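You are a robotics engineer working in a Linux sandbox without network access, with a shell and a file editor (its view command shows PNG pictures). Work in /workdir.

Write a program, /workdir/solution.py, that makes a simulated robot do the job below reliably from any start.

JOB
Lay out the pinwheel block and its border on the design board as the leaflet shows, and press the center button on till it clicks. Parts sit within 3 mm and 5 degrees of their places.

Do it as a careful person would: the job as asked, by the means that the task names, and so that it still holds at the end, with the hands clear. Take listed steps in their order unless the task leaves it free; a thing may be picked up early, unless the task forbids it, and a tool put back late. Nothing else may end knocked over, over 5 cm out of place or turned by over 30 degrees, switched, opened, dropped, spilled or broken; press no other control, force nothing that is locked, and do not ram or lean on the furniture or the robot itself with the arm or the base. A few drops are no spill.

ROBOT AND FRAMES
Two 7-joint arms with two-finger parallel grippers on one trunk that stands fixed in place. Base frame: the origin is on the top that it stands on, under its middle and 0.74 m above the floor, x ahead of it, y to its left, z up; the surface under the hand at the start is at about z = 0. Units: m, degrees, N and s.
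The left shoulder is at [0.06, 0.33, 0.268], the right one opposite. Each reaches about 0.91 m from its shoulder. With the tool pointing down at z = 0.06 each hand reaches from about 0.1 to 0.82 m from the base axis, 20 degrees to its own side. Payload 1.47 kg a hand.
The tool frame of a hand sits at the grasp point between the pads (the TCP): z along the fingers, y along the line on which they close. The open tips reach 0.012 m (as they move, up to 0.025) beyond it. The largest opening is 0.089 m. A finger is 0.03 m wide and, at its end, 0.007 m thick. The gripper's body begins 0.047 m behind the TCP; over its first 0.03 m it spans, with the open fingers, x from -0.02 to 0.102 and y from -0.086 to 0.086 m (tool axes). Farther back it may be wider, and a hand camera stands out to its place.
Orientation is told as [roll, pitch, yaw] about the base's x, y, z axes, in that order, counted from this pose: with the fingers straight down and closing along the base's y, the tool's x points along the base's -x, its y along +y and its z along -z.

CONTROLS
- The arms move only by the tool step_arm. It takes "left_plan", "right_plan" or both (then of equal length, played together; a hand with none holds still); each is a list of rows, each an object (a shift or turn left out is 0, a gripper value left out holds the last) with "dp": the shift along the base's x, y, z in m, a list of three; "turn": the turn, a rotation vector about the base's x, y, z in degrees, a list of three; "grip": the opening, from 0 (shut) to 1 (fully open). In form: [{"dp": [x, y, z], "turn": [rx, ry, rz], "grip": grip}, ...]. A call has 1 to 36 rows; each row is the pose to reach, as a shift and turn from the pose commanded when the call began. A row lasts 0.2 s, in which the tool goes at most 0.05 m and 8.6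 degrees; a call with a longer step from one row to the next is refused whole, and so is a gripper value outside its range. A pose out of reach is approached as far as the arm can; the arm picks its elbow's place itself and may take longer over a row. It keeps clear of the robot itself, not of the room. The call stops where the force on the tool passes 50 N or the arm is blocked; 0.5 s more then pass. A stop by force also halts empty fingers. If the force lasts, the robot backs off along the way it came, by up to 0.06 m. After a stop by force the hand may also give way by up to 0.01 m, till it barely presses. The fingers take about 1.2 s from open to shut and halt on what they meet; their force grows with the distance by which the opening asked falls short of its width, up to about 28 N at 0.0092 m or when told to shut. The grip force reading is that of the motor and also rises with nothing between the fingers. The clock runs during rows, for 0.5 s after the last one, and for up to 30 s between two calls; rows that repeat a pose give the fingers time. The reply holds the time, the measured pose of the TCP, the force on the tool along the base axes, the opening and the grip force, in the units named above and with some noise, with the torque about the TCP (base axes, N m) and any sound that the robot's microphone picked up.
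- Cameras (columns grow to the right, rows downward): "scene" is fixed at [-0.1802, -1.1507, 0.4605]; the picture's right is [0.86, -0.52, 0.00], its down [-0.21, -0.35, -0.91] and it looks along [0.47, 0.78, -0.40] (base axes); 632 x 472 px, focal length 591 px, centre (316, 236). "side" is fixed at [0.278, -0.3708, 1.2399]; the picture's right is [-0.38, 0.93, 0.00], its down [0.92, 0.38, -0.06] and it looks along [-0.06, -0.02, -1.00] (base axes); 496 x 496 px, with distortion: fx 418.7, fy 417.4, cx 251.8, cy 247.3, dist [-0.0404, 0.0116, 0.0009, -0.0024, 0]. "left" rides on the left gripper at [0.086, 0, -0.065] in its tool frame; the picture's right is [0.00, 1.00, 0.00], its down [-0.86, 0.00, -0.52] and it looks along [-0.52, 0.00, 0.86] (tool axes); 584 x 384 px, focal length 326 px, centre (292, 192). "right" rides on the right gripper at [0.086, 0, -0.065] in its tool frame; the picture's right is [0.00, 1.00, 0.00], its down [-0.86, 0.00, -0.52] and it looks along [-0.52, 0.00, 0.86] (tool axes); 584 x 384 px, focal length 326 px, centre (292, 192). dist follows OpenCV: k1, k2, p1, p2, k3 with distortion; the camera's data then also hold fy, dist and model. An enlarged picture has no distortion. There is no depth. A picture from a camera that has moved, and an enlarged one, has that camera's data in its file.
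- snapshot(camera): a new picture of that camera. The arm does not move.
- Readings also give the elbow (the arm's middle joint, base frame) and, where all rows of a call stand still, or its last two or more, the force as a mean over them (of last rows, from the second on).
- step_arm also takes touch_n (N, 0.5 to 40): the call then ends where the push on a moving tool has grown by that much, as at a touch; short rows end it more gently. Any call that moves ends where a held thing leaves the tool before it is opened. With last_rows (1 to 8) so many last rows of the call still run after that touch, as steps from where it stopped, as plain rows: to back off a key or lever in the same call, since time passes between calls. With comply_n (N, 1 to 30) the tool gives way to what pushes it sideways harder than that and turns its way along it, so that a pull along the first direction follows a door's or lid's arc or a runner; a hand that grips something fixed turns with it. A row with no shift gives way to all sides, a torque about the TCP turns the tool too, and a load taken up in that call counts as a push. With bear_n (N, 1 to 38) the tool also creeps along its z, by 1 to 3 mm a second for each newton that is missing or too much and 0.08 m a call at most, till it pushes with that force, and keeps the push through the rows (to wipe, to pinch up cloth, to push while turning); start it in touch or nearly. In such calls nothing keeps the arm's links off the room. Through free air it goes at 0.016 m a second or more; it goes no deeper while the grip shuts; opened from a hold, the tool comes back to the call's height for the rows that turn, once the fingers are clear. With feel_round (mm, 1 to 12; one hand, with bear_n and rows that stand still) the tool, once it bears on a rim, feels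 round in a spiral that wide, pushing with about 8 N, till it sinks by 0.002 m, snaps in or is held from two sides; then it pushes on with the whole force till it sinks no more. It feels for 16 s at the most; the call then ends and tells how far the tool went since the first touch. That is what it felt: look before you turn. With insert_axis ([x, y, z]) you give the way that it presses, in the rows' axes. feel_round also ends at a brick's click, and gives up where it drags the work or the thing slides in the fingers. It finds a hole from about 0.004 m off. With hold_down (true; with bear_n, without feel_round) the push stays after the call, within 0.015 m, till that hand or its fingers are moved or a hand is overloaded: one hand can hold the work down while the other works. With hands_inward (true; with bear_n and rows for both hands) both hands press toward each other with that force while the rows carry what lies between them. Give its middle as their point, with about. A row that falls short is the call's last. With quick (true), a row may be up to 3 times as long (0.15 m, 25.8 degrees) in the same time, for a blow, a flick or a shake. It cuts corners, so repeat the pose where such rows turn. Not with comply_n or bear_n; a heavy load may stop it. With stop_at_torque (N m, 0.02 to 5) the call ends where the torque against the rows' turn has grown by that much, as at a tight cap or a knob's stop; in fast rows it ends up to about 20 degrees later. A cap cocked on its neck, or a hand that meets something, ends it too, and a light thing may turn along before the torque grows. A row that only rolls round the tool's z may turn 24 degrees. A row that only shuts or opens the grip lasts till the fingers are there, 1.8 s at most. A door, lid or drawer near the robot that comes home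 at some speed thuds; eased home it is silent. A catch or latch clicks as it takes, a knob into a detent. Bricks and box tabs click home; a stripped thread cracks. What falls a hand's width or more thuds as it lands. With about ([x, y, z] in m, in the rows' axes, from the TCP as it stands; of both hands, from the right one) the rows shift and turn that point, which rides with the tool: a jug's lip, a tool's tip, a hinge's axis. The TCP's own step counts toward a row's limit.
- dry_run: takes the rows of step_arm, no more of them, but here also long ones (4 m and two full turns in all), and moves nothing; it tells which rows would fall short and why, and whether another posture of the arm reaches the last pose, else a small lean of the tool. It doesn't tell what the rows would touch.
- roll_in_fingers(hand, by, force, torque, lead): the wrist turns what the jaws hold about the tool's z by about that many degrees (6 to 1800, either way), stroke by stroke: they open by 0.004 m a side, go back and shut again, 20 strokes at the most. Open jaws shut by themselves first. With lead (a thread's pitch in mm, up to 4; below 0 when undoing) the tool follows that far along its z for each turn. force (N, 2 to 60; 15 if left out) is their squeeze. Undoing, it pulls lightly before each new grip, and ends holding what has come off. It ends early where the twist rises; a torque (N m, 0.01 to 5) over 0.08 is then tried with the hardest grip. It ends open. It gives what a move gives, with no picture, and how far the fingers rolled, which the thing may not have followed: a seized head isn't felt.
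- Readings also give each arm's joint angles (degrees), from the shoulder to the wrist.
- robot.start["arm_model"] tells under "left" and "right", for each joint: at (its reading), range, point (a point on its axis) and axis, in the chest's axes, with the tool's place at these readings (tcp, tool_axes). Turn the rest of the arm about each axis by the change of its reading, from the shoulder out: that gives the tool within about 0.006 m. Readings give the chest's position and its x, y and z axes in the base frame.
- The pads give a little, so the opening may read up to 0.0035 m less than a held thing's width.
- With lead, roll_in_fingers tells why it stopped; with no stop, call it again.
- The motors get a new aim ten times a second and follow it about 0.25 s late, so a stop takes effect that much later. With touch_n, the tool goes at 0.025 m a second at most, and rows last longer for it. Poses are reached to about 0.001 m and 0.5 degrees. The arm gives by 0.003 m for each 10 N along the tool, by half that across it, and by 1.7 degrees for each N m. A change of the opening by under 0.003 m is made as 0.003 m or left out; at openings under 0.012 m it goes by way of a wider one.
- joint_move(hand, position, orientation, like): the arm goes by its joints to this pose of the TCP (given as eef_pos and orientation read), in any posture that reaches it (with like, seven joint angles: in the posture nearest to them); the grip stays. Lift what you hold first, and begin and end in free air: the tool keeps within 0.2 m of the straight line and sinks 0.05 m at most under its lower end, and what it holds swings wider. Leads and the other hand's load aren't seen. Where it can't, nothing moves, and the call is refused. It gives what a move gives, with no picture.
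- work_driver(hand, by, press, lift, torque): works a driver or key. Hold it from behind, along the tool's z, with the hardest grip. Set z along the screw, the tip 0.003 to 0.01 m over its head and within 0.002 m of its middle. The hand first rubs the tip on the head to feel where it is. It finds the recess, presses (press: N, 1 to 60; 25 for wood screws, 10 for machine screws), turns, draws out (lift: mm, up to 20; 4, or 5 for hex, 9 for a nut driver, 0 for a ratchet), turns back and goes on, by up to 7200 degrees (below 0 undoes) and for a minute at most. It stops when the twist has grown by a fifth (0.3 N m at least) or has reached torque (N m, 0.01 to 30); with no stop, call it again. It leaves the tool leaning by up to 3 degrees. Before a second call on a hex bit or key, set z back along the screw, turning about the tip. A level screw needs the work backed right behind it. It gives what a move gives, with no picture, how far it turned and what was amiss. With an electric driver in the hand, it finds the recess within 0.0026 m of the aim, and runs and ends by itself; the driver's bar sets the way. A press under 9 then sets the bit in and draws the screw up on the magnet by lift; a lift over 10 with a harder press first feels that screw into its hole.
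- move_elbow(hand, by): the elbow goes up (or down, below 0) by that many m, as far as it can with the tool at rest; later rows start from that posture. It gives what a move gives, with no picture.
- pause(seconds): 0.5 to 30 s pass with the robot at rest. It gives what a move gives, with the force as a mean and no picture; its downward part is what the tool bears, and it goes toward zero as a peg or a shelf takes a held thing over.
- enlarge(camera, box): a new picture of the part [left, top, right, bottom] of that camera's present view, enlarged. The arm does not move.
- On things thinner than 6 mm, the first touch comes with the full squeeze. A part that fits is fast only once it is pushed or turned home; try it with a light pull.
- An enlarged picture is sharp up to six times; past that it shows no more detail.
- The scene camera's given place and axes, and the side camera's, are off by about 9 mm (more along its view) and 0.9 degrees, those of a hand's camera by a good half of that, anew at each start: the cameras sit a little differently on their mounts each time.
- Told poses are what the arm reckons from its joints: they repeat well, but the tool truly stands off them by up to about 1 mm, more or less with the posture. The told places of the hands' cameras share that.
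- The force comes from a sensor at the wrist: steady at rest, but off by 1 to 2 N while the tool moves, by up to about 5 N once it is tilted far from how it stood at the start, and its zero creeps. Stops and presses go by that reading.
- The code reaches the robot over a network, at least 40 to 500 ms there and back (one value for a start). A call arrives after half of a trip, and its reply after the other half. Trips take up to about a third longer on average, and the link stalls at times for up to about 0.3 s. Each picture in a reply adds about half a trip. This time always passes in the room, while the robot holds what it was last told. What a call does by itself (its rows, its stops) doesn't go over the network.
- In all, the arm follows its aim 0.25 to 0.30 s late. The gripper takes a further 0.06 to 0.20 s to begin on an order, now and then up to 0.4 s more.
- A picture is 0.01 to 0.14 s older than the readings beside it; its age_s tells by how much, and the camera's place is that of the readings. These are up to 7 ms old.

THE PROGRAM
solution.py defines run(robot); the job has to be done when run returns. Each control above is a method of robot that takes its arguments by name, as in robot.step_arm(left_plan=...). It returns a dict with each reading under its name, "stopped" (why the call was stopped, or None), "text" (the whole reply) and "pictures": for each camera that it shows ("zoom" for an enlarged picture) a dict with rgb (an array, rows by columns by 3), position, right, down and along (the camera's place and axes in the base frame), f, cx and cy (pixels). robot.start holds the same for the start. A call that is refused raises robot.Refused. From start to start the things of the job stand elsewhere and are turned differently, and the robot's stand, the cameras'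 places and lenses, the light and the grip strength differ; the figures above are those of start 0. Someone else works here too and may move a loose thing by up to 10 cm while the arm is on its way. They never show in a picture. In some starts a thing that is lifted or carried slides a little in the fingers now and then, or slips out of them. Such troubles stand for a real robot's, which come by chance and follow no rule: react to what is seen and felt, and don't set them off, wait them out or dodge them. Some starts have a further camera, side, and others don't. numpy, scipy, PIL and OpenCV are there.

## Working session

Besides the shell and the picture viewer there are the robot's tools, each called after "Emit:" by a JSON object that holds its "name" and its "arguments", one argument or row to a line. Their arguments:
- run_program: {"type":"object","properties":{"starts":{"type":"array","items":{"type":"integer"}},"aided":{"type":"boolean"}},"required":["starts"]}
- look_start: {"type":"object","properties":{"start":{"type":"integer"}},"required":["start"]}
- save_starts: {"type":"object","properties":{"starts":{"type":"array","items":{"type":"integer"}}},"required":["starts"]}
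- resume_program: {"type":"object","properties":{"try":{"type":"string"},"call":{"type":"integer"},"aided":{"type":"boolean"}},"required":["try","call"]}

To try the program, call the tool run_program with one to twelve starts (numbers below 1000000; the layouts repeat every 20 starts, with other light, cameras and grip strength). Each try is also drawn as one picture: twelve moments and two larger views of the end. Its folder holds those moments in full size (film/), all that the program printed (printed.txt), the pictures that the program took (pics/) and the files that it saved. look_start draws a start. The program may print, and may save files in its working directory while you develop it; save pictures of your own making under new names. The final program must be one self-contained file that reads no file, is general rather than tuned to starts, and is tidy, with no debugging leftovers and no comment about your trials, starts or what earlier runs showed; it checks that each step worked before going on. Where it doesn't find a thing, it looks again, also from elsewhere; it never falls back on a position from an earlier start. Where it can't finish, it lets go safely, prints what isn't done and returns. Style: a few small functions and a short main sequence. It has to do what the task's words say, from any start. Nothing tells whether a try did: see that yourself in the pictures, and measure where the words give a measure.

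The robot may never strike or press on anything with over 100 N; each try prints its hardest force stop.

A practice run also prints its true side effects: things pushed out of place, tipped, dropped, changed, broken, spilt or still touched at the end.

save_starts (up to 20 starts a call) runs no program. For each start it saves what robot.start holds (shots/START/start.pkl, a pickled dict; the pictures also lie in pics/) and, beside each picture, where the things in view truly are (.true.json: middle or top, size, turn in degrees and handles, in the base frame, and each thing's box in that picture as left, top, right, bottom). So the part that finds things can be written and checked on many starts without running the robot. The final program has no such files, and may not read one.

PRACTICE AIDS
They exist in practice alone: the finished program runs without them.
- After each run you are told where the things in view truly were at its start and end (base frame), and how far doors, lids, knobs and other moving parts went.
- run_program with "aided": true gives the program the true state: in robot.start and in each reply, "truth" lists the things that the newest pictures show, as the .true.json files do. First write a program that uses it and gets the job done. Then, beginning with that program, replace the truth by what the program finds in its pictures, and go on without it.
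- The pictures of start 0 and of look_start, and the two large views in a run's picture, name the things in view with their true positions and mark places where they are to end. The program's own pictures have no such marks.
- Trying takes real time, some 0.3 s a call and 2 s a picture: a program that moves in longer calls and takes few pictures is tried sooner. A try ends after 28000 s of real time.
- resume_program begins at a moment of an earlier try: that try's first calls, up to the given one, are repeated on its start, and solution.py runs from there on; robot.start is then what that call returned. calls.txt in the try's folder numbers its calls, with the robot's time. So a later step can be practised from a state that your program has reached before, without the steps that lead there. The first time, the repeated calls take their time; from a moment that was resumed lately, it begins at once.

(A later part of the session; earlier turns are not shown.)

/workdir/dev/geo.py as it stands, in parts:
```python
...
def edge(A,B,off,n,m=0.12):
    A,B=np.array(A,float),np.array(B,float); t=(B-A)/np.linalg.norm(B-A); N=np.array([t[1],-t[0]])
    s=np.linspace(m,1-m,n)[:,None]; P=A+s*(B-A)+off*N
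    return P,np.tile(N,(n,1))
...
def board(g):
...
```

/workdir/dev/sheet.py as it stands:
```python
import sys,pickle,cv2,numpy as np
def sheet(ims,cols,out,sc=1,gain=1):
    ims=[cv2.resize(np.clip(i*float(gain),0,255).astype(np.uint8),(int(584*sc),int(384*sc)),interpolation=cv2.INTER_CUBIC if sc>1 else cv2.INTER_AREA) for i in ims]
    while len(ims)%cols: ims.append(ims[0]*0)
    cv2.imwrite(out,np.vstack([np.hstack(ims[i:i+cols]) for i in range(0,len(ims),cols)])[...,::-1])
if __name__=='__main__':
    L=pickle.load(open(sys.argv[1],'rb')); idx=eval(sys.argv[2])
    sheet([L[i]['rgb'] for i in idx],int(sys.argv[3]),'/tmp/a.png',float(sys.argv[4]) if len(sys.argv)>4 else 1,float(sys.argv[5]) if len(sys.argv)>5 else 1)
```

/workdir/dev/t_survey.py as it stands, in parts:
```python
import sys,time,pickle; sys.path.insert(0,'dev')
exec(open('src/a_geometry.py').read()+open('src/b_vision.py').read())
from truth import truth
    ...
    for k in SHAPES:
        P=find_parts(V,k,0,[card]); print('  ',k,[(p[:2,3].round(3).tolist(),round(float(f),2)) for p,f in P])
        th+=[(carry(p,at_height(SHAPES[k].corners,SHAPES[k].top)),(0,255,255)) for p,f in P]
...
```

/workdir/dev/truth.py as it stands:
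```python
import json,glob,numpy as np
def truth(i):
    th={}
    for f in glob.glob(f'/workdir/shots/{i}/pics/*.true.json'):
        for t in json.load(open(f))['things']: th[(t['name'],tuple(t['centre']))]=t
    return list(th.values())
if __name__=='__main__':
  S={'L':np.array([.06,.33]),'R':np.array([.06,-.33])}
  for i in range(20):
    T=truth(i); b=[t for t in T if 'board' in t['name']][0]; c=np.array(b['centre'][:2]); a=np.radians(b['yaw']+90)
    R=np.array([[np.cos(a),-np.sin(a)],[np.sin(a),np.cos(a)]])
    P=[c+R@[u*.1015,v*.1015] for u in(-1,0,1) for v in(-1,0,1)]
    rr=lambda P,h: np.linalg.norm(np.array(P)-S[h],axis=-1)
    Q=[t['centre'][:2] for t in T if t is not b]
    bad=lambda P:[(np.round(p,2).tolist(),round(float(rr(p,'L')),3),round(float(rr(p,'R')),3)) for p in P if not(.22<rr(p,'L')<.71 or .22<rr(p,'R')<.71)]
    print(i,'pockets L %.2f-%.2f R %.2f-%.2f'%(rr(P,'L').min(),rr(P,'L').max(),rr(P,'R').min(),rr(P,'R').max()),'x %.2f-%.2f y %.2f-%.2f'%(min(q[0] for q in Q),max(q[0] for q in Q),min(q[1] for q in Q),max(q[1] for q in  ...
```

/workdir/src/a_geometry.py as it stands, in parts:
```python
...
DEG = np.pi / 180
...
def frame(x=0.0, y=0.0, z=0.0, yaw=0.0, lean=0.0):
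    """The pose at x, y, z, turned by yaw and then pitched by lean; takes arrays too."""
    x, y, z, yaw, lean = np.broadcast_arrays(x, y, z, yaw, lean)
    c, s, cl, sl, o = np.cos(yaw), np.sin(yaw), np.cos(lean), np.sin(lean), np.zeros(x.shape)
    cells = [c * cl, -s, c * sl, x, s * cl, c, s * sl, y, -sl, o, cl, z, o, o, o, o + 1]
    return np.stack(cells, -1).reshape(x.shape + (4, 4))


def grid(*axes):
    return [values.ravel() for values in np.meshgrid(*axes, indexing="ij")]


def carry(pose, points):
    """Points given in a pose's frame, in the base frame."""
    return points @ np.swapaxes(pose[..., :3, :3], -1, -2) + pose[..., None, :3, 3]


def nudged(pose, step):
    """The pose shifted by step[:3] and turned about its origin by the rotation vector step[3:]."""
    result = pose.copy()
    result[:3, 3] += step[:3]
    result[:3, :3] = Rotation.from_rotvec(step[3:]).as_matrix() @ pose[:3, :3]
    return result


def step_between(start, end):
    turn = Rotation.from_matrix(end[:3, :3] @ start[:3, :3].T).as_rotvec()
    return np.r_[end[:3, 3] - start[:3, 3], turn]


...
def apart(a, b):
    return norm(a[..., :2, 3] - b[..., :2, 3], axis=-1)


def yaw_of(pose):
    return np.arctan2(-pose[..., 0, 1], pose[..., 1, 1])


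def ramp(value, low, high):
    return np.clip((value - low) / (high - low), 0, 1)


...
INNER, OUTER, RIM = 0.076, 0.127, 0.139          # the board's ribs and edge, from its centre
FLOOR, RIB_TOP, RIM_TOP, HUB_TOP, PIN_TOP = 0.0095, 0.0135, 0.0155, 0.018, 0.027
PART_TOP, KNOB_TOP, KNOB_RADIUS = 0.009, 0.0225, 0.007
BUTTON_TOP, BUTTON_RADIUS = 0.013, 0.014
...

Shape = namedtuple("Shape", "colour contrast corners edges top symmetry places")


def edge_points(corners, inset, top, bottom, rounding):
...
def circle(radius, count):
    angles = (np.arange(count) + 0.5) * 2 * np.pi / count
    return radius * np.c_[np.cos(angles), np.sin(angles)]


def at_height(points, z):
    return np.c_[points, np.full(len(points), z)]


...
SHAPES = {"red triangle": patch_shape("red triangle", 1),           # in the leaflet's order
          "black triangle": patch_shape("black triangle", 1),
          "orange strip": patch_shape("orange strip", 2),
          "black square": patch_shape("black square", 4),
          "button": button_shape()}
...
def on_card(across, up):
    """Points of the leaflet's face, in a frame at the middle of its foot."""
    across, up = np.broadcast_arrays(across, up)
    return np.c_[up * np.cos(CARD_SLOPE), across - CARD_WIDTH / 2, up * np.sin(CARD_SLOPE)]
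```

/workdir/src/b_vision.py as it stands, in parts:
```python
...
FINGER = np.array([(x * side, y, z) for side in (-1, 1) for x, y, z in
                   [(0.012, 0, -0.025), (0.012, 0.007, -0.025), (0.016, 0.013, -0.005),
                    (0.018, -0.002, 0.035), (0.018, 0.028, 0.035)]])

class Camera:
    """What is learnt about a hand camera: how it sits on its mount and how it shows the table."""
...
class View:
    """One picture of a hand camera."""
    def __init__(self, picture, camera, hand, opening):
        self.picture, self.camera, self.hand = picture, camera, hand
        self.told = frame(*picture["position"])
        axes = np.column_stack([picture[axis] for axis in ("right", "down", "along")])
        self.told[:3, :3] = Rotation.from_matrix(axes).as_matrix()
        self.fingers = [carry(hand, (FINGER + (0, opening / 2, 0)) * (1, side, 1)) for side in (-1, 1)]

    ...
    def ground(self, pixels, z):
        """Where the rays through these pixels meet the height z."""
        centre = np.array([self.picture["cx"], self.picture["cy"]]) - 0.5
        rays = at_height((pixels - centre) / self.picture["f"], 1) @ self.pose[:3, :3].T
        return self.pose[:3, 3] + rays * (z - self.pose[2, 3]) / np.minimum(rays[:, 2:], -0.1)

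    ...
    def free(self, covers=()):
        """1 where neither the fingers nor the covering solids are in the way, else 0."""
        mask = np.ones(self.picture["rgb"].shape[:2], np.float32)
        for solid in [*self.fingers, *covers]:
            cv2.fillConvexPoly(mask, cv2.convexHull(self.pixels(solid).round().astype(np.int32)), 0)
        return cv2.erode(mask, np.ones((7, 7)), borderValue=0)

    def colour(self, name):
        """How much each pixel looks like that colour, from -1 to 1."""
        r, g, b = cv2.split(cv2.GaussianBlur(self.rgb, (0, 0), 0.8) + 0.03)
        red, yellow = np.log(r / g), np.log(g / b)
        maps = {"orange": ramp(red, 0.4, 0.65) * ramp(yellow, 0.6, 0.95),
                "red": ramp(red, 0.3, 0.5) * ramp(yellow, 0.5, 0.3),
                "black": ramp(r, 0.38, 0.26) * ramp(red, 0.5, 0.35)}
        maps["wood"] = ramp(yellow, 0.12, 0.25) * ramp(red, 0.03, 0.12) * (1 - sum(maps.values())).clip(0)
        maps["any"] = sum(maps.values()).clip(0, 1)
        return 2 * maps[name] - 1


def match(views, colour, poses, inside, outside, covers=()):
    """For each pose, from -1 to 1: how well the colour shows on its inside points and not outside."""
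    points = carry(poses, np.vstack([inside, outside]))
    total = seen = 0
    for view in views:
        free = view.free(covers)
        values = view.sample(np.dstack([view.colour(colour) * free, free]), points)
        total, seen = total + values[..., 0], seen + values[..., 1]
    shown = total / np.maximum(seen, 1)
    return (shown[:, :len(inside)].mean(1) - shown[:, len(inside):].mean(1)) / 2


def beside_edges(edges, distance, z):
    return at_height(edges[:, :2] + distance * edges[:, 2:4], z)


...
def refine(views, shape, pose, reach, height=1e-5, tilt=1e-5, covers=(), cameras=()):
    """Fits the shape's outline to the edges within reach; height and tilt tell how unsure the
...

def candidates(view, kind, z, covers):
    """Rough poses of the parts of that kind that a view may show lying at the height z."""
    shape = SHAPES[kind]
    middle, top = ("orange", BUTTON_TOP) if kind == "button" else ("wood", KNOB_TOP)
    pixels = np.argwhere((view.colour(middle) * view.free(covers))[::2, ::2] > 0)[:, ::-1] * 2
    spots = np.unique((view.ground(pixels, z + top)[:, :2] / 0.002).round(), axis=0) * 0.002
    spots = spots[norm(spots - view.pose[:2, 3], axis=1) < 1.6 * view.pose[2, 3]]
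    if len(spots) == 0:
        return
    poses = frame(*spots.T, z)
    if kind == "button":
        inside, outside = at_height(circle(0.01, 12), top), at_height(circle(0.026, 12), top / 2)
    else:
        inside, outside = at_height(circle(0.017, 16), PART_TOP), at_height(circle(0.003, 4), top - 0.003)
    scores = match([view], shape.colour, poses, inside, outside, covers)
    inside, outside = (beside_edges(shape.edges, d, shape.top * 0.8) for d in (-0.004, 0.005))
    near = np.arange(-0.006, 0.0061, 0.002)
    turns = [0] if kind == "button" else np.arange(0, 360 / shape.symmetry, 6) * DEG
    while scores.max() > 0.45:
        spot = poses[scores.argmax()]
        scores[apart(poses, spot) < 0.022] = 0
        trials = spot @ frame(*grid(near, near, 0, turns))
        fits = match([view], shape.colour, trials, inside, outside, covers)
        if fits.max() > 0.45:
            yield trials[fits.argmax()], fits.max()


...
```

View /tmp/a.png

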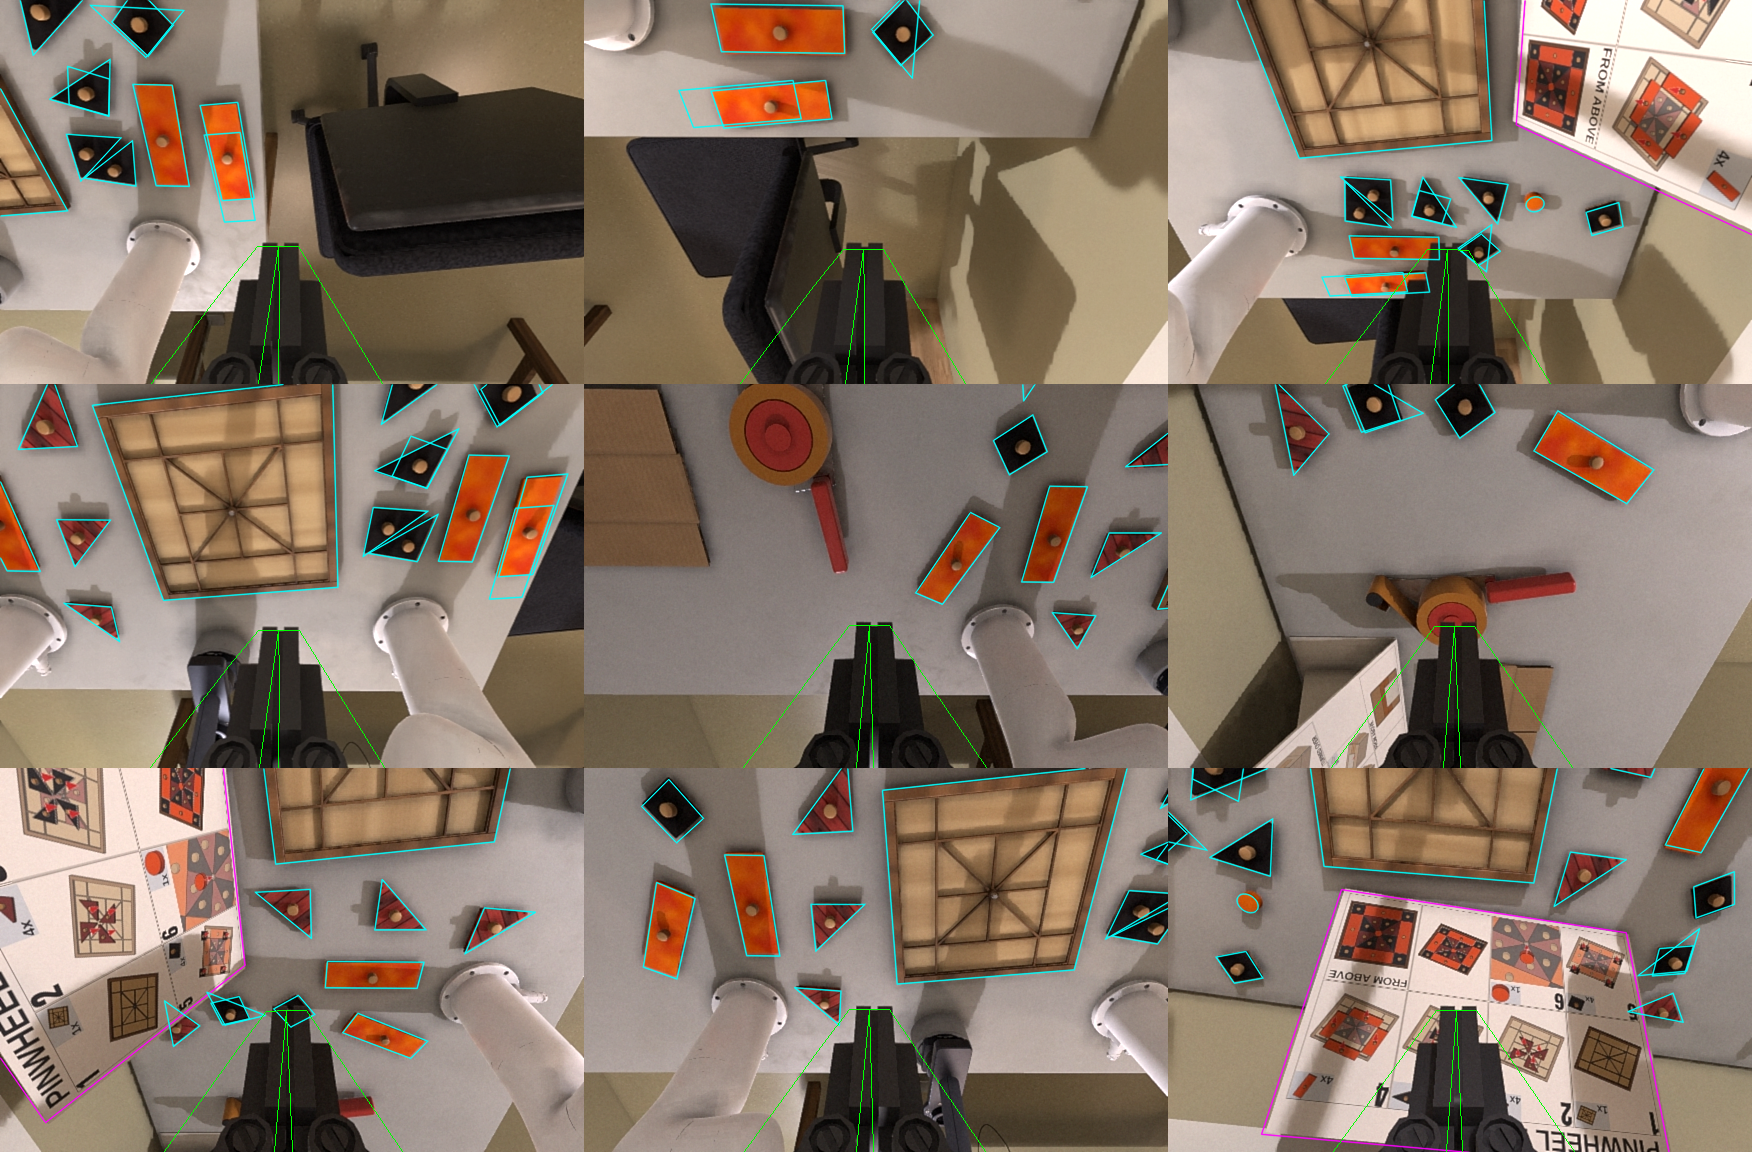

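```bash
cd /workdir && python3 - <<'EOF'
s=open('src/b_vision.py').read()
s=s.replace("""[(0.012, 0, -0.025), (0.012, 0.007, -0.025), (0.016, 0.013, -0.005),
                    (0.018, -0.002, 0.035), (0.018, 0.028, 0.035)]])""","""[(0.013, 0, -0.025), (0.013, 0.007, -0.025), (0.016, 0.015, -0.008),
                    (0.018, -0.001, 0.035), (0.018, 0.021, 0.035)]])""")
s=s.replace("""    return (shown[:, :len(inside)].mean(1) - shown[:, len(inside):].mean(1)) / 2""","""    return weight * shown[:, :len(inside)].mean(1) - (1 - weight) * shown[:, len(inside):].mean(1)""")
s=s.replace("def match(views, colour, poses, inside, outside, covers=()):","def match(views, colour, poses, inside, outside, covers=(), weight=0.5):")
i=s.index("def candidates(")
s=s[:i]+'''def candidates(view, kind, board, covers):
    """Rough poses of what looks like a part of that kind, each with how well its colour fits."""
    shape, top = SHAPES[kind], BUTTON_TOP if kind == "button" else KNOB_TOP
    middle = view.colour("orange" if kind == "button" else "wood") * view.free(covers)
    pixels, poses = np.argwhere(middle[::2, ::2] > 0)[:, ::-1] * 2, []
    for z in (0, RIB_TOP):
        spots = np.unique((view.ground(pixels, z + top)[:, :2] / 0.002).round(), axis=0) * 0.002
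        near = norm(spots - view.pose[:2, 3], axis=1) < 1.6 * view.pose[2, 3]
        poses.append(frame(*spots[near & ((off_board(board, spots) < 0) == (z > 0))].T, z))
    poses = np.concatenate(poses)
    if len(poses) == 0:
        return
    if kind == "button":
        inside, outside = at_height(circle(0.01, 12), top), at_height(circle(0.026, 12), top / 2)
    else:
        inside, outside = at_height(circle(0.017, 16), PART_TOP), at_height(circle(0.003, 4), top - 0.003)
    scores = match([view], shape.colour, poses, inside, outside, covers)
    inside, outside = (beside_edges(shape.edges, d, shape.top * 0.8) for d in (-0.004, 0.005))
    inside = np.vstack([inside] + [at_height(shape.corners * 0.78, shape.top)] * 3)
    near = np.arange(-0.006, 0.0061, 0.002)
    turns = [0] if kind == "button" else np.arange(0, 360 / shape.symmetry, 6) * DEG
    while scores.max() > 0.45:
        spot = poses[scores.argmax()]
        scores[apart(poses, spot) < 0.022] = 0
        trials = spot @ frame(*grid(near, near, 0, turns))
        fits = match([view], shape.colour, trials, inside, outside, covers, weight=0.75)
        if fits.max() > 0.6:
            yield trials[fits.argmax()], fits.max()


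def find_parts(view, kind, board, covers):
    """The parts of that kind that the view may show."""
    for rough, colour_fit in candidates(view, kind, board, covers):
        height, tilt = (0.003, 0.05) if rough[2, 3] > 0 else (1e-5, 1e-5)
        pose, edge_fit = refine([view], SHAPES[kind], rough, 0.004, height, tilt, covers)
        if edge_fit > 0.4:
            yield Part(kind, pose, (edge_fit + colour_fit) / 2)
'''
s=s.replace('''        self.fingers = [carry''','''        self.colours = {}
        self.fingers = [carry''')
s=s.replace('''        r, g, b = cv2.split(cv2.GaussianBlur(self.rgb, (0, 0), 0.8) + 0.03)
        red, yellow = np.log(r / g), np.log(g / b)
        maps = {"orange": ramp(red, 0.4, 0.65) * ramp(yellow, 0.6, 0.95),
                "red": ramp(red, 0.3, 0.5) * ramp(yellow, 0.5, 0.3),
                "black": ramp(r, 0.38, 0.26) * ramp(red, 0.5, 0.35)}
        maps["wood"] = ramp(yellow, 0.12, 0.25) * ramp(red, 0.03, 0.12) * (1 - sum(maps.values())).clip(0)
        maps["any"] = sum(maps.values()).clip(0, 1)
        return 2 * maps[name] - 1''','''        maps = self.colours
        if not maps:
            r, g, b = cv2.split(cv2.GaussianBlur(self.rgb, (0, 0), 0.8) + 0.03)
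            red, yellow = np.log(r / g), np.log(g / b)
            maps["orange"] = ramp(red, 0.4, 0.65) * ramp(yellow, 0.6, 0.95)
            maps["red"] = ramp(red, 0.3, 0.5) * ramp(yellow, 0.5, 0.3)
            maps["black"] = ramp(r, 0.38, 0.26) * ramp(red, 0.5, 0.35)
            maps["wood"] = ramp(yellow, 0.12, 0.25) * ramp(red, 0.03, 0.12) * (1 - sum(maps.values())).clip(0)
            maps["any"] = sum(maps.values()).clip(0, 1)
        return 2 * maps[name] - 1''')
open('src/b_vision.py','w').write(s)
s=open('src/a_geometry.py').read()
s=s.replace('''Shape = namedtuple("Shape", "colour contrast corners edges top symmetry places")
''','''Shape = namedtuple("Shape", "colour contrast corners edges top symmetry places")
Part = namedtuple("Part", "kind pose fit")
''')
s+='''

def off_board(board, spots):
    """How far these x, y lie outside the board's edge."""
    return abs((spots - board[:2, 3]) @ board[:2, :2]).max(-1) - RIM
'''
open('src/a_geometry.py','w').write(s)
s=open('dev/t_survey.py').read()
s=s.replace("""        P=find_parts(V,k,0,[card]); print""","""        P=[]
        for p in sorted([p for v in V for p in find_parts(v,k,b2,[card])],key=lambda p:-p.fit):
            if all(apart(p.pose,o[0])>0.025 for o in P): P.append((p.pose,p.fit))
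        print""")
open('dev/t_survey.py','w').write(s)
EOF
python3 dev/t_survey.py 1 2 9 14 17 18 6 | grep -v -e leaflet -e board | sed 's/\[\([-0-9.]*\), \([-0-9.]*\)\]/\1,\2/g; s/[][()]//g'
```

```text
   red triangle 0.295,0.241, 1.0, 0.177,0.283, 1.0, 0.456,0.256, 0.98, 0.425,0.213, 0.94
   black triangle 0.461,-0.2, 1.0, 0.155,-0.223, 1.0, 0.411,-0.237, 1.0, 0.321,-0.188, 0.98
   orange strip 0.368,-0.411, 1.0, 0.33,0.365, 1.0, 0.235,0.5, 0.97, 0.346,-0.315, 0.97
   black square 0.545,-0.407, 1.0, 0.585,-0.313, 0.94, 0.501,0.362, 0.9, 0.478,0.484, 0.85, 0.421,-0.236, 0.82, 0.322,-0.188, 0.59
   button 0.561,-0.183, 1.0, 0.276,0.454, 0.74, 0.386,0.338, 0.61, 0.287,-0.298, 0.61, 0.346,0.35, 0.59, 0.199,0.506, 0.55
 times 1.2 0.5 0.5 5.7
   red triangle 0.329,0.297, 1.0, 0.198,0.231, 1.0, 0.458,0.295, 1.0, 0.44,0.197, 0.99
   black triangle 0.472,-0.23, 1.0, 0.145,-0.22, 1.0, 0.321,-0.216, 1.0, 0.638,-0.168, 0.96
   orange strip 0.392,0.375, 1.0, 0.311,-0.41, 1.0, 0.11,0.437, 0.99, 0.307,-0.326, 0.98
   black square 0.532,-0.397, 1.0, 0.322,0.501, 1.0, 0.521,0.518, 1.0, 0.455,-0.318, 1.0, 0.473,-0.229, 0.59, 0.318,-0.216, 0.58
   button 0.641,-0.275, 0.99, 0.248,-0.308, 0.62, 0.247,-0.402, 0.61, 0.43,0.367, 0.59, 0.088,0.45, 0.56
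 times 1.2 0.6 0.6 4.9
   red triangle 0.402,-0.073, 1.0, 0.304,-0.03, 1.0, 0.455,-0.034, 1.0, 0.199,-0.064, 1.0
   black triangle 0.323,-0.495, 1.0, 0.429,-0.489, 0.96, 0.121,-0.518, 0.9, 0.547,-0.573, 0.83
   orange strip 0.3,0.136, 0.97, 0.337,-0.69, 0.91, 0.313,0.057, 0.91, 0.32,-0.612, 0.89
   black square 0.173,0.189, 0.99, 0.501,0.208, 0.95, 0.459,-0.599, 0.88, 0.593,-0.67, 0.79
   button 0.573,-0.478, 1.0, 0.239,0.146, 0.62, 0.254,0.077, 0.61, 0.306,-0.599, 0.56, 0.251,0.052, 0.52
 times 1.  0.5 0.5 5. 
   red triangle 0.423,0.283, 1.0, 0.255,0.22, 1.0, 0.41,0.215, 0.99, 0.255,0.282, 0.98
   black triangle 0.226,-0.241, 1.0, 0.485,-0.2, 1.0, 0.656,-0.225, 1.0, 0.372,-0.22, 0.99
   orange strip 0.278,0.362, 1.0, 0.281,-0.321, 1.0, 0.222,0.509, 0.99, 0.248,-0.412, 0.98
   black square 0.413,-0.399, 1.0, 0.432,0.408, 1.0, 0.518,0.492, 1.0, 0.527,-0.376, 0.99, 0.485,-0.2, 0.64, 0.226,-0.241, 0.62, 0.371,-0.22, 0.62, 0.656,-0.226, 0.59
   button 0.568,-0.299, 1.0, 0.209,0.45, 0.65, 0.186,-0.408, 0.62, 0.236,-0.405, 0.6, 0.218,0.374, 0.6, 0.341,0.349, 0.58, 0.266,0.373, 0.57, 0.221,-0.312, 0.57, 0.271,-0.311, 0.56, 0.231,0.491, 0.55, 0.302,0.369, 0.55, 0.211,0.538, 0.54, 0.304,-0.311, 0.54
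 times 1.  0.4 0.5 5.7
   red triangle 0.23,0.181, 1.0, 0.376,0.171, 1.0, 0.576,0.393, 0.99, 0.079,0.201, 0.99
   black triangle 0.333,-0.286, 1.0, 0.424,-0.263, 1.0, 0.22,-0.292, 0.86, 0.248,-0.258, 0.76
   orange strip 0.267,-0.37, 1.0, 0.246,0.288, 0.98, 0.206,0.425, 0.97, 0.243,-0.461, 0.96
   black square 0.372,0.364, 1.0, 0.482,0.362, 1.0, 0.414,-0.375, 0.98, 0.615,-0.308, 0.93, 0.221,-0.29, 0.66, 0.246,-0.258, 0.64, 0.333,-0.285, 0.61, 0.424,-0.264, 0.58
   button 0.498,-0.276, 1.0, 0.259,0.391, 0.65, 0.224,-0.449, 0.59, 0.18,-0.457, 0.59, 0.185,0.299, 0.58, 0.177,0.427, 0.58, 0.305,-0.466, 0.57, 0.211,0.403, 0.56, 0.312,-0.353, 0.53
 times 0.8 0.5 0.4 6. 
   red triangle 0.469,0.303, 1.0, 0.436,0.208, 0.99, 0.267,0.256, 0.97, 0.32,0.249, 0.94
   black triangle 0.445,-0.281, 1.0, 0.468,-0.213, 1.0, 0.32,-0.196, 0.97, 0.09,-0.107, 0.97
   orange strip 0.28,0.353, 1.0, 0.223,-0.408, 0.99, 0.324,-0.319, 0.99, 0.349,0.435, 0.99
   black square 0.226,0.529, 1.0, 0.528,0.393, 1.0, 0.659,-0.214, 0.99, 0.662,-0.375, 0.94, 0.09,-0.106, 0.62, 0.446,-0.281, 0.61, 0.468,-0.213, 0.56
   button 0.43,-0.422, 1.0, 0.285,-0.408, 0.6, 0.29,0.453, 0.6, 0.259,-0.315, 0.59, 0.303,-0.311, 0.59, 0.221,0.351, 0.58, 0.301,0.344, 0.56
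 times 0.9 0.6 0.5 5.8
   red triangle 0.355,-0.089, 1.0, 0.251,-0.093, 1.0, 0.399,-0.027, 1.0, 0.065,-0.208, 0.95
   black triangle 0.331,-0.578, 0.99, 0.616,-0.705, 0.95, 0.242,-0.538, 0.93, 0.022,-0.482, 0.91
   orange strip 0.227,0.024, 1.0, 0.263,-0.74, 0.98, 0.202,0.152, 0.96, 0.132,-0.665, 0.95
   black square 0.4,-0.766, 1.0, 0.525,0.189, 1.0, 0.524,0.027, 0.98, 0.438,-0.687, 0.94, 0.023,-0.48, 0.66
   button 0.569,-0.59, 1.0, 0.138,0.147, 0.62, 0.168,0.04, 0.59, 0.147,-0.663, 0.58, 0.295,-0.731, 0.57, 0.212,0.953, 0.53
 times 1.  0.6 0.4 4.1
```

```bash
cd /workdir && cat > src/c_motion.py <<'EOF'


# ---------------------------------------------------------------- room for the arms

SHOULDERS = {"left": np.array([0.06, 0.33]), "right": np.array([0.06, -0.33])}
SHOULDER_HEIGHT, FINGER_TIP, WRIST, WRIST_OFFSET, FULL_OPENING = 0.268, 0.0245, 0.247, 0.076, 0.089
POSTS = [(0.06, 0.33, 0.058), (0.06, -0.33, 0.058), (-0.03, 0.0, 0.065)]       # arm bases and mast
HAND_BALLS = np.array([(0, 0, -0.005, 0.025), (0, 0.043, 0.05, 0.025), (0, -0.043, 0.05, 0.025),
                       (0, 0.022, 0.105, 0.035), (0, -0.022, 0.105, 0.035), (0.028, 0, 0.105, 0.03),
                       (-0.09, 0, 0.08, 0.03), (0, 0, 0.17, 0.045), (0, 0, 0.24, 0.05)])
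TOO_HARD = 30


class Trouble(Exception):
    """A step did not go as it should."""


def polar(hand, pose):
    """Radius and bearing from the shoulder, height, twist of the wrist and lean of a hand's pose."""
    x, y = np.moveaxis(pose[..., :2, 3] - SHOULDERS[hand], -1, 0)
    bearing = np.arctan2(y, x)
    twist = (yaw_of(pose) - bearing) % (2 * np.pi)
    return np.stack([np.hypot(x, y), bearing, pose[..., 2, 3], twist, -np.arcsin(pose[..., 2, 0])], -1)


def from_polar(hand, state):
    radius, bearing, z, twist, lean = np.moveaxis(state, -1, 0)
    x, y = SHOULDERS[hand]
    return frame(x + radius * np.cos(bearing), y + radius * np.sin(bearing), z, bearing + twist, lean)


def through(states, count):
    """States along straight legs between the given ones (the last axis but one), count a leg."""
    legs = np.linspace(states[..., :-1, :], states[..., 1:, :], count, axis=-2)
    return legs.reshape(states.shape[:-2] + (-1, 5))


def rows_needed(states):
    """How many rows each step between neighbouring states takes."""
    radius, bearing, z, twist, lean = np.moveaxis(np.diff(states, axis=-2), -1, 0)
    shift = norm([radius, bearing * states[..., 1:, 0], z], axis=0)
    return np.maximum(shift / 0.04, np.hypot(bearing + twist, lean) / (7.5 * DEG))


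class Room:
    """Where the hands may go: clear of the leaflet and the robot, and low only over the job's things."""

    def __init__(self):
        self.leaflet, self.sides, self.depth = None, (-1.0, 1.0), 1.0

    def card(self):
        corners = on_card([0, CARD_WIDTH, CARD_WIDTH, 0], [0, 0, CARD_LENGTH, CARD_LENGTH])
        return carry(self.leaflet, corners)

    def take_in(self, spots):
        """Makes the low ground reach a little beyond these x, y."""
        self.sides = (spots[:, 1].min() - 0.11, spots[:, 1].max() + 0.11)
        self.depth = max(self.leaflet[0, 3] + 0.19, spots[:, 0].max() + 0.06)

    def distance(self, points):
        x, y, z = np.moveaxis(points, -1, 0)
        gaps = [np.maximum(np.hypot(x - px, y - py) - radius, z - 0.3) for px, py, radius in POSTS]
        gaps += [self.depth - x, np.maximum(np.minimum(y - self.sides[0], self.sides[1] - y), z - 0.31)]
        if self.leaflet is not None:
            x, y, z = np.moveaxis((points - self.leaflet[:3, 3]) @ self.leaflet[:3, :3], -1, 0)
            face = np.maximum(z * np.cos(CARD_SLOPE) - x * np.sin(CARD_SLOPE), z - CARD_LENGTH * np.sin(CARD_SLOPE))
            side = abs(y) - CARD_WIDTH / 2
            gaps.append(np.where(np.minimum(face, side) > 0, np.hypot(face, side), np.maximum(face, side)))
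        return np.min(gaps, axis=0)

    def strain(self, hand, poses, load=()):
        """How awkward these poses are for the arm: 0 if easy, over TOO_HARD if not to be tried."""
        balls = np.vstack([HAND_BALLS] + [(*corner, -0.01) for corner in load])
        centres = carry(poses, balls[:, :3])
        wrist = poses[..., :3, 3] + WRIST * poses[..., :3, 2] - (*SHOULDERS[hand], SHOULDER_HEIGHT)
        radius = norm(wrist[..., :2], axis=-1)
        joint = poses[..., :3, 3] + WRIST * poses[..., :3, 2] - WRIST_OFFSET * wrist * (1, 1, 0) / radius[..., None]
        gap = np.minimum((self.distance(centres) - balls[:, 3]).min(-1), self.distance(joint) - 0.06)
        folded = np.hypot(radius - WRIST_OFFSET, wrist[..., 2])
        twist, lean = np.moveaxis(polar(hand, poses)[..., 3:], -1, 0)
        excess = [(0.03 - gap) / 0.005, (0.16 - folded) / 0.006, (folded - 0.6) / 0.007,
                  (abs(twist - np.pi) - 140 * DEG) / (4 * DEG), lean / (12 * DEG), -lean / (9 * DEG)]
        return (np.clip(excess, 0, None) ** 2).sum(0)

    def route(self, hand, start, end, load=()):
        """Poses, one a row, along the easiest of many ways between two poses."""
        a, b = polar(hand, start), polar(hand, end)
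        chance = np.random.default_rng(0)
        vias = a + (b - a) * np.sort(chance.uniform(-0.2, 1.2, (400, 2, 5)).clip(0, 1), axis=1)
        vias[..., :2] += chance.normal(0, (0.09, 0.2), (400, 2, 2))
        vias[0] = np.linspace(a, b, 4)[1:3]
        ways = through(np.concatenate([np.tile(a, (400, 1, 1)), vias, np.tile(b, (400, 1, 1))], axis=1), 20)
        strain = self.strain(hand, from_polar(hand, ways), load)
        rows = rows_needed(ways)
        best = ((rows * (1 + strain[:, 1:])).sum(1) + strain.max(1)).argmin()
        if strain[best].max() > max(TOO_HARD, *strain[best, [0, -1]]) + 5:
            raise Trouble("there is no clear way for the arm")
        done = np.r_[0, rows[best].cumsum()]
        marks = np.linspace(0, done[-1], int(done[-1]) + 2)[1:]
        return from_polar(hand, np.stack([np.interp(marks, done, values) for values in ways[best].T], -1))


# ---------------------------------------------------------------- moving and looking

class Arms:
    """The robot's controls in terms of poses; one hand works while the other is parked."""

    def __init__(self, robot, room):
        self.robot, self.room, self.reply, self.hand = robot, room, robot.start, "left"
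        self.aims = {hand: self.measured(hand) for hand in SHOULDERS}
        self.cameras = {hand: Camera() for hand in SHOULDERS}

    def measured(self, hand):
        pose = frame(*self.reply[hand + "_eef_pos"])
        pose[:3, :3] = Rotation.from_euler("xyz", self.reply[hand + "_orientation"], degrees=True).as_matrix()
        return pose

    @property
    def pose(self):
        return self.measured(self.hand)

    @property
    def opening(self):
        return self.reply[self.hand + "_gripper_width"]

    def rows(self, poses, **extra):
        """Rows to these poses from the present aim, their turns counted on past half a turn."""
        rows, last = [], np.zeros(3)
        for pose in poses:
            shift, turn = np.split(step_between(self.aims[self.hand], pose), 2)
            if norm(turn - last) > np.pi:
                turn -= 2 * np.pi * turn / norm(turn)
            last = turn
            rows.append({"dp": shift.tolist(), "turn": (turn / DEG).tolist(), **extra})
        return {self.hand + "_plan": rows}

    def follow(self, poses, opening=None, **options):
        """Goes through the poses; returns why the arm stopped early, or None."""
        extra = {} if opening is None else {"grip": opening / FULL_OPENING}
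        for chunk in np.array_split(np.array([*poses, poses[-1]]), len(poses) // 22 + 1):
            self.reply = self.robot.step_arm(**self.rows(chunk, **extra), **options)
            miss = step_between(chunk[-1], self.pose)
            if self.reply["stopped"] or options.get("bear_n"):
                self.aims[self.hand] = self.pose
                return self.reply["stopped"]
            self.aims[self.hand] = nudged(chunk[-1], 0.25 * miss) if norm(miss[:3]) < 0.002 else chunk[-1]
        return None

    def line(self, end, stride=0.03):
        start = self.aims[self.hand]
        step = step_between(start, end)
        count = int(max(norm(step[:3]) / stride, norm(step[3:]) / (7.5 * DEG))) + 1
        return [nudged(start, step * share) for share in np.arange(1, count + 1) / count]

    def go(self, poses, opening=None):
        """Goes through the poses in free air and makes sure that the hand got there."""
        stopped = self.follow(poses, opening)
        miss = step_between(poses[-1], self.pose)
        if stopped or norm(miss[:3]) > 0.006 or norm(miss[3:]) > 4 * DEG:
            self.aims[self.hand] = self.pose
            raise Trouble(stopped or "the arm fell short of its aim")

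    def shift(self, end, opening=None):
        self.go(self.line(end), opening)

    def travel(self, end, opening=None, load=()):
        self.go([*self.room.route(self.hand, self.aims[self.hand], end, load)[:-1], end], opening)

    def feel(self, end, force=3):
        """Goes slowly toward the pose; True if the hand touched something on the way."""
        return bool(self.follow(self.line(end, 0.004), touch_n=force))

    def grip(self, opening):
        self.reply = self.robot.step_arm(**{self.hand + "_plan": [{"grip": opening / FULL_OPENING}]})

    def reaches(self, poses):
        """Whether the robot says that it can go through these poses."""
        chosen = np.asarray(poses)[np.linspace(0, len(poses) - 1, min(len(poses), 36)).round().astype(int)]
        return not self.robot.dry_run(**self.rows(chosen)).get(self.hand + " hand would fall short")

    def park(self):
        outward = np.sign(SHOULDERS[self.hand][1]) * 75 * DEG
        twist = np.clip(polar(self.hand, self.pose)[3], 50 * DEG, 310 * DEG)
        self.travel(from_polar(self.hand, np.array([0.28, outward, 0.4, twist, 0])))

    def use(self, hand):
        if hand != self.hand:
            self.park()
            self.hand = hand

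    def look(self):
        self.reply = self.robot.snapshot(camera=self.hand)
        return View(self.reply["pictures"][self.hand], self.cameras[self.hand], self.pose, self.opening)
EOF
grep -o "[a-z_ ]*: " runs/007_start6/calls.txt | sort | uniq -c | head; head -c 1200 runs/007_start6/calls.txt; tail -c 1500 runs/005_start13/printed.txt
```

```text
1 1.4 s step_arm
2 2.6 s step_arm
3 7.2 s step_arm
4 8.4 s step_arm
5 13.1 s step_arm
6 14.5 s step_arm
7 14.6 s snapshot
8 17.8 s step_arm
9 17.9 s snapshot
10 20.8 s step_arm
11 20.8 s snapshot
12 24.1 s step_arm
13 24.2 s snapshot
14 29.0 s step_arm
15 32.0 s step_arm
16 32.1 s snapshot
17 35.4 s step_arm
18 35.5 s snapshot
19 38.4 s step_arm
20 38.4 s snapshot
21 41.7 s step_arm
22 41.8 s snapshot
23 46.5 s step_arm
24 47.7 s step_arm
25 47.7 s snapshot
 [106.5, -77.0, -71.1, 143.0, -67.4, 91.1, 71.9] [0.1882, -0.586, 0.3511] {"right joints allow a turn about the tool's z of": [140.0, -250.0]}
go right [ 0.4  -0.33  0.15] -> [0.3996, -0.3307, 0.1497] [-0.2, -0.1, -180.0] F [0.0, -0.2, -0.4] w 0.0296 0.0 t 46.0 None
   J [88.1, -83.6, -67.7, 142.9, -68.0, 97.9, 53.7] [0.099, -0.6199, 0.3211] {"right joints allow a turn about the tool's z of": [160.0, -230.0]}
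go left [0.3  0.4  0.25] -> [0.2997, 0.4002, 0.2505] [0.0, -0.2, -179.7] F [0.2, -0.3, 0.2] w 0.0888 0.0 t 48.7 None
   J [-41.5, -49.5, 19.0, 150.4, 14.6, 78.1, -31.7] [-0.072, 0.191, 0.4961] {"left joints allow a turn about the tool's z of": [240.0, -280.0]}
[0.38754 0.31942 0.16   ] -79.75638078510435
go left [0.35 0.3  0.15] -> [0.3502, 0.2998, 0.1496] [0.0, 0.2, 100.0] F [-0.1, 0.0, 0.1] w 0.0288 0.0 t 52.6 None
   J [-15.0, -32.0, 21.1, 158.1, 14.1, 52.9, -85.5] [-0.0449, 0.282, 0.5421] {"left joints allow a turn about the tool's z of": [150.0, -300.0]}
go left [0.35 0.3  0.15] -> [0.3503, 0.3005, 0.15] [-0.1, -0.1, -169.9] F [-0.2, 0.0, 0.0] w 0.0288 0.0 t 57.4 None
   J [-33.1, -37.6, 38.8, 157.0, 27.0, 57.1, -5.9] [-0.0438, 0.2231, 0.5251] {"left joints allow a turn about the tool's z of": [240.0, -210.0]}
go left [0.35 0.3  0.15] -> [0.3499, 0.2997, 0.1498] [-0.1, 0.0, 100.5] F [-0.2, 0.1, 0.3] w 0.0884 0.0 t 62.0 None
   J [-14.9, -32.1, 21.2, 158.1, 13.9, 53.0, -84.7] [-0.046, 0.2819, 0.542] {"left joints allow a turn about the tool's z of": [150.0, -300.0]}
```

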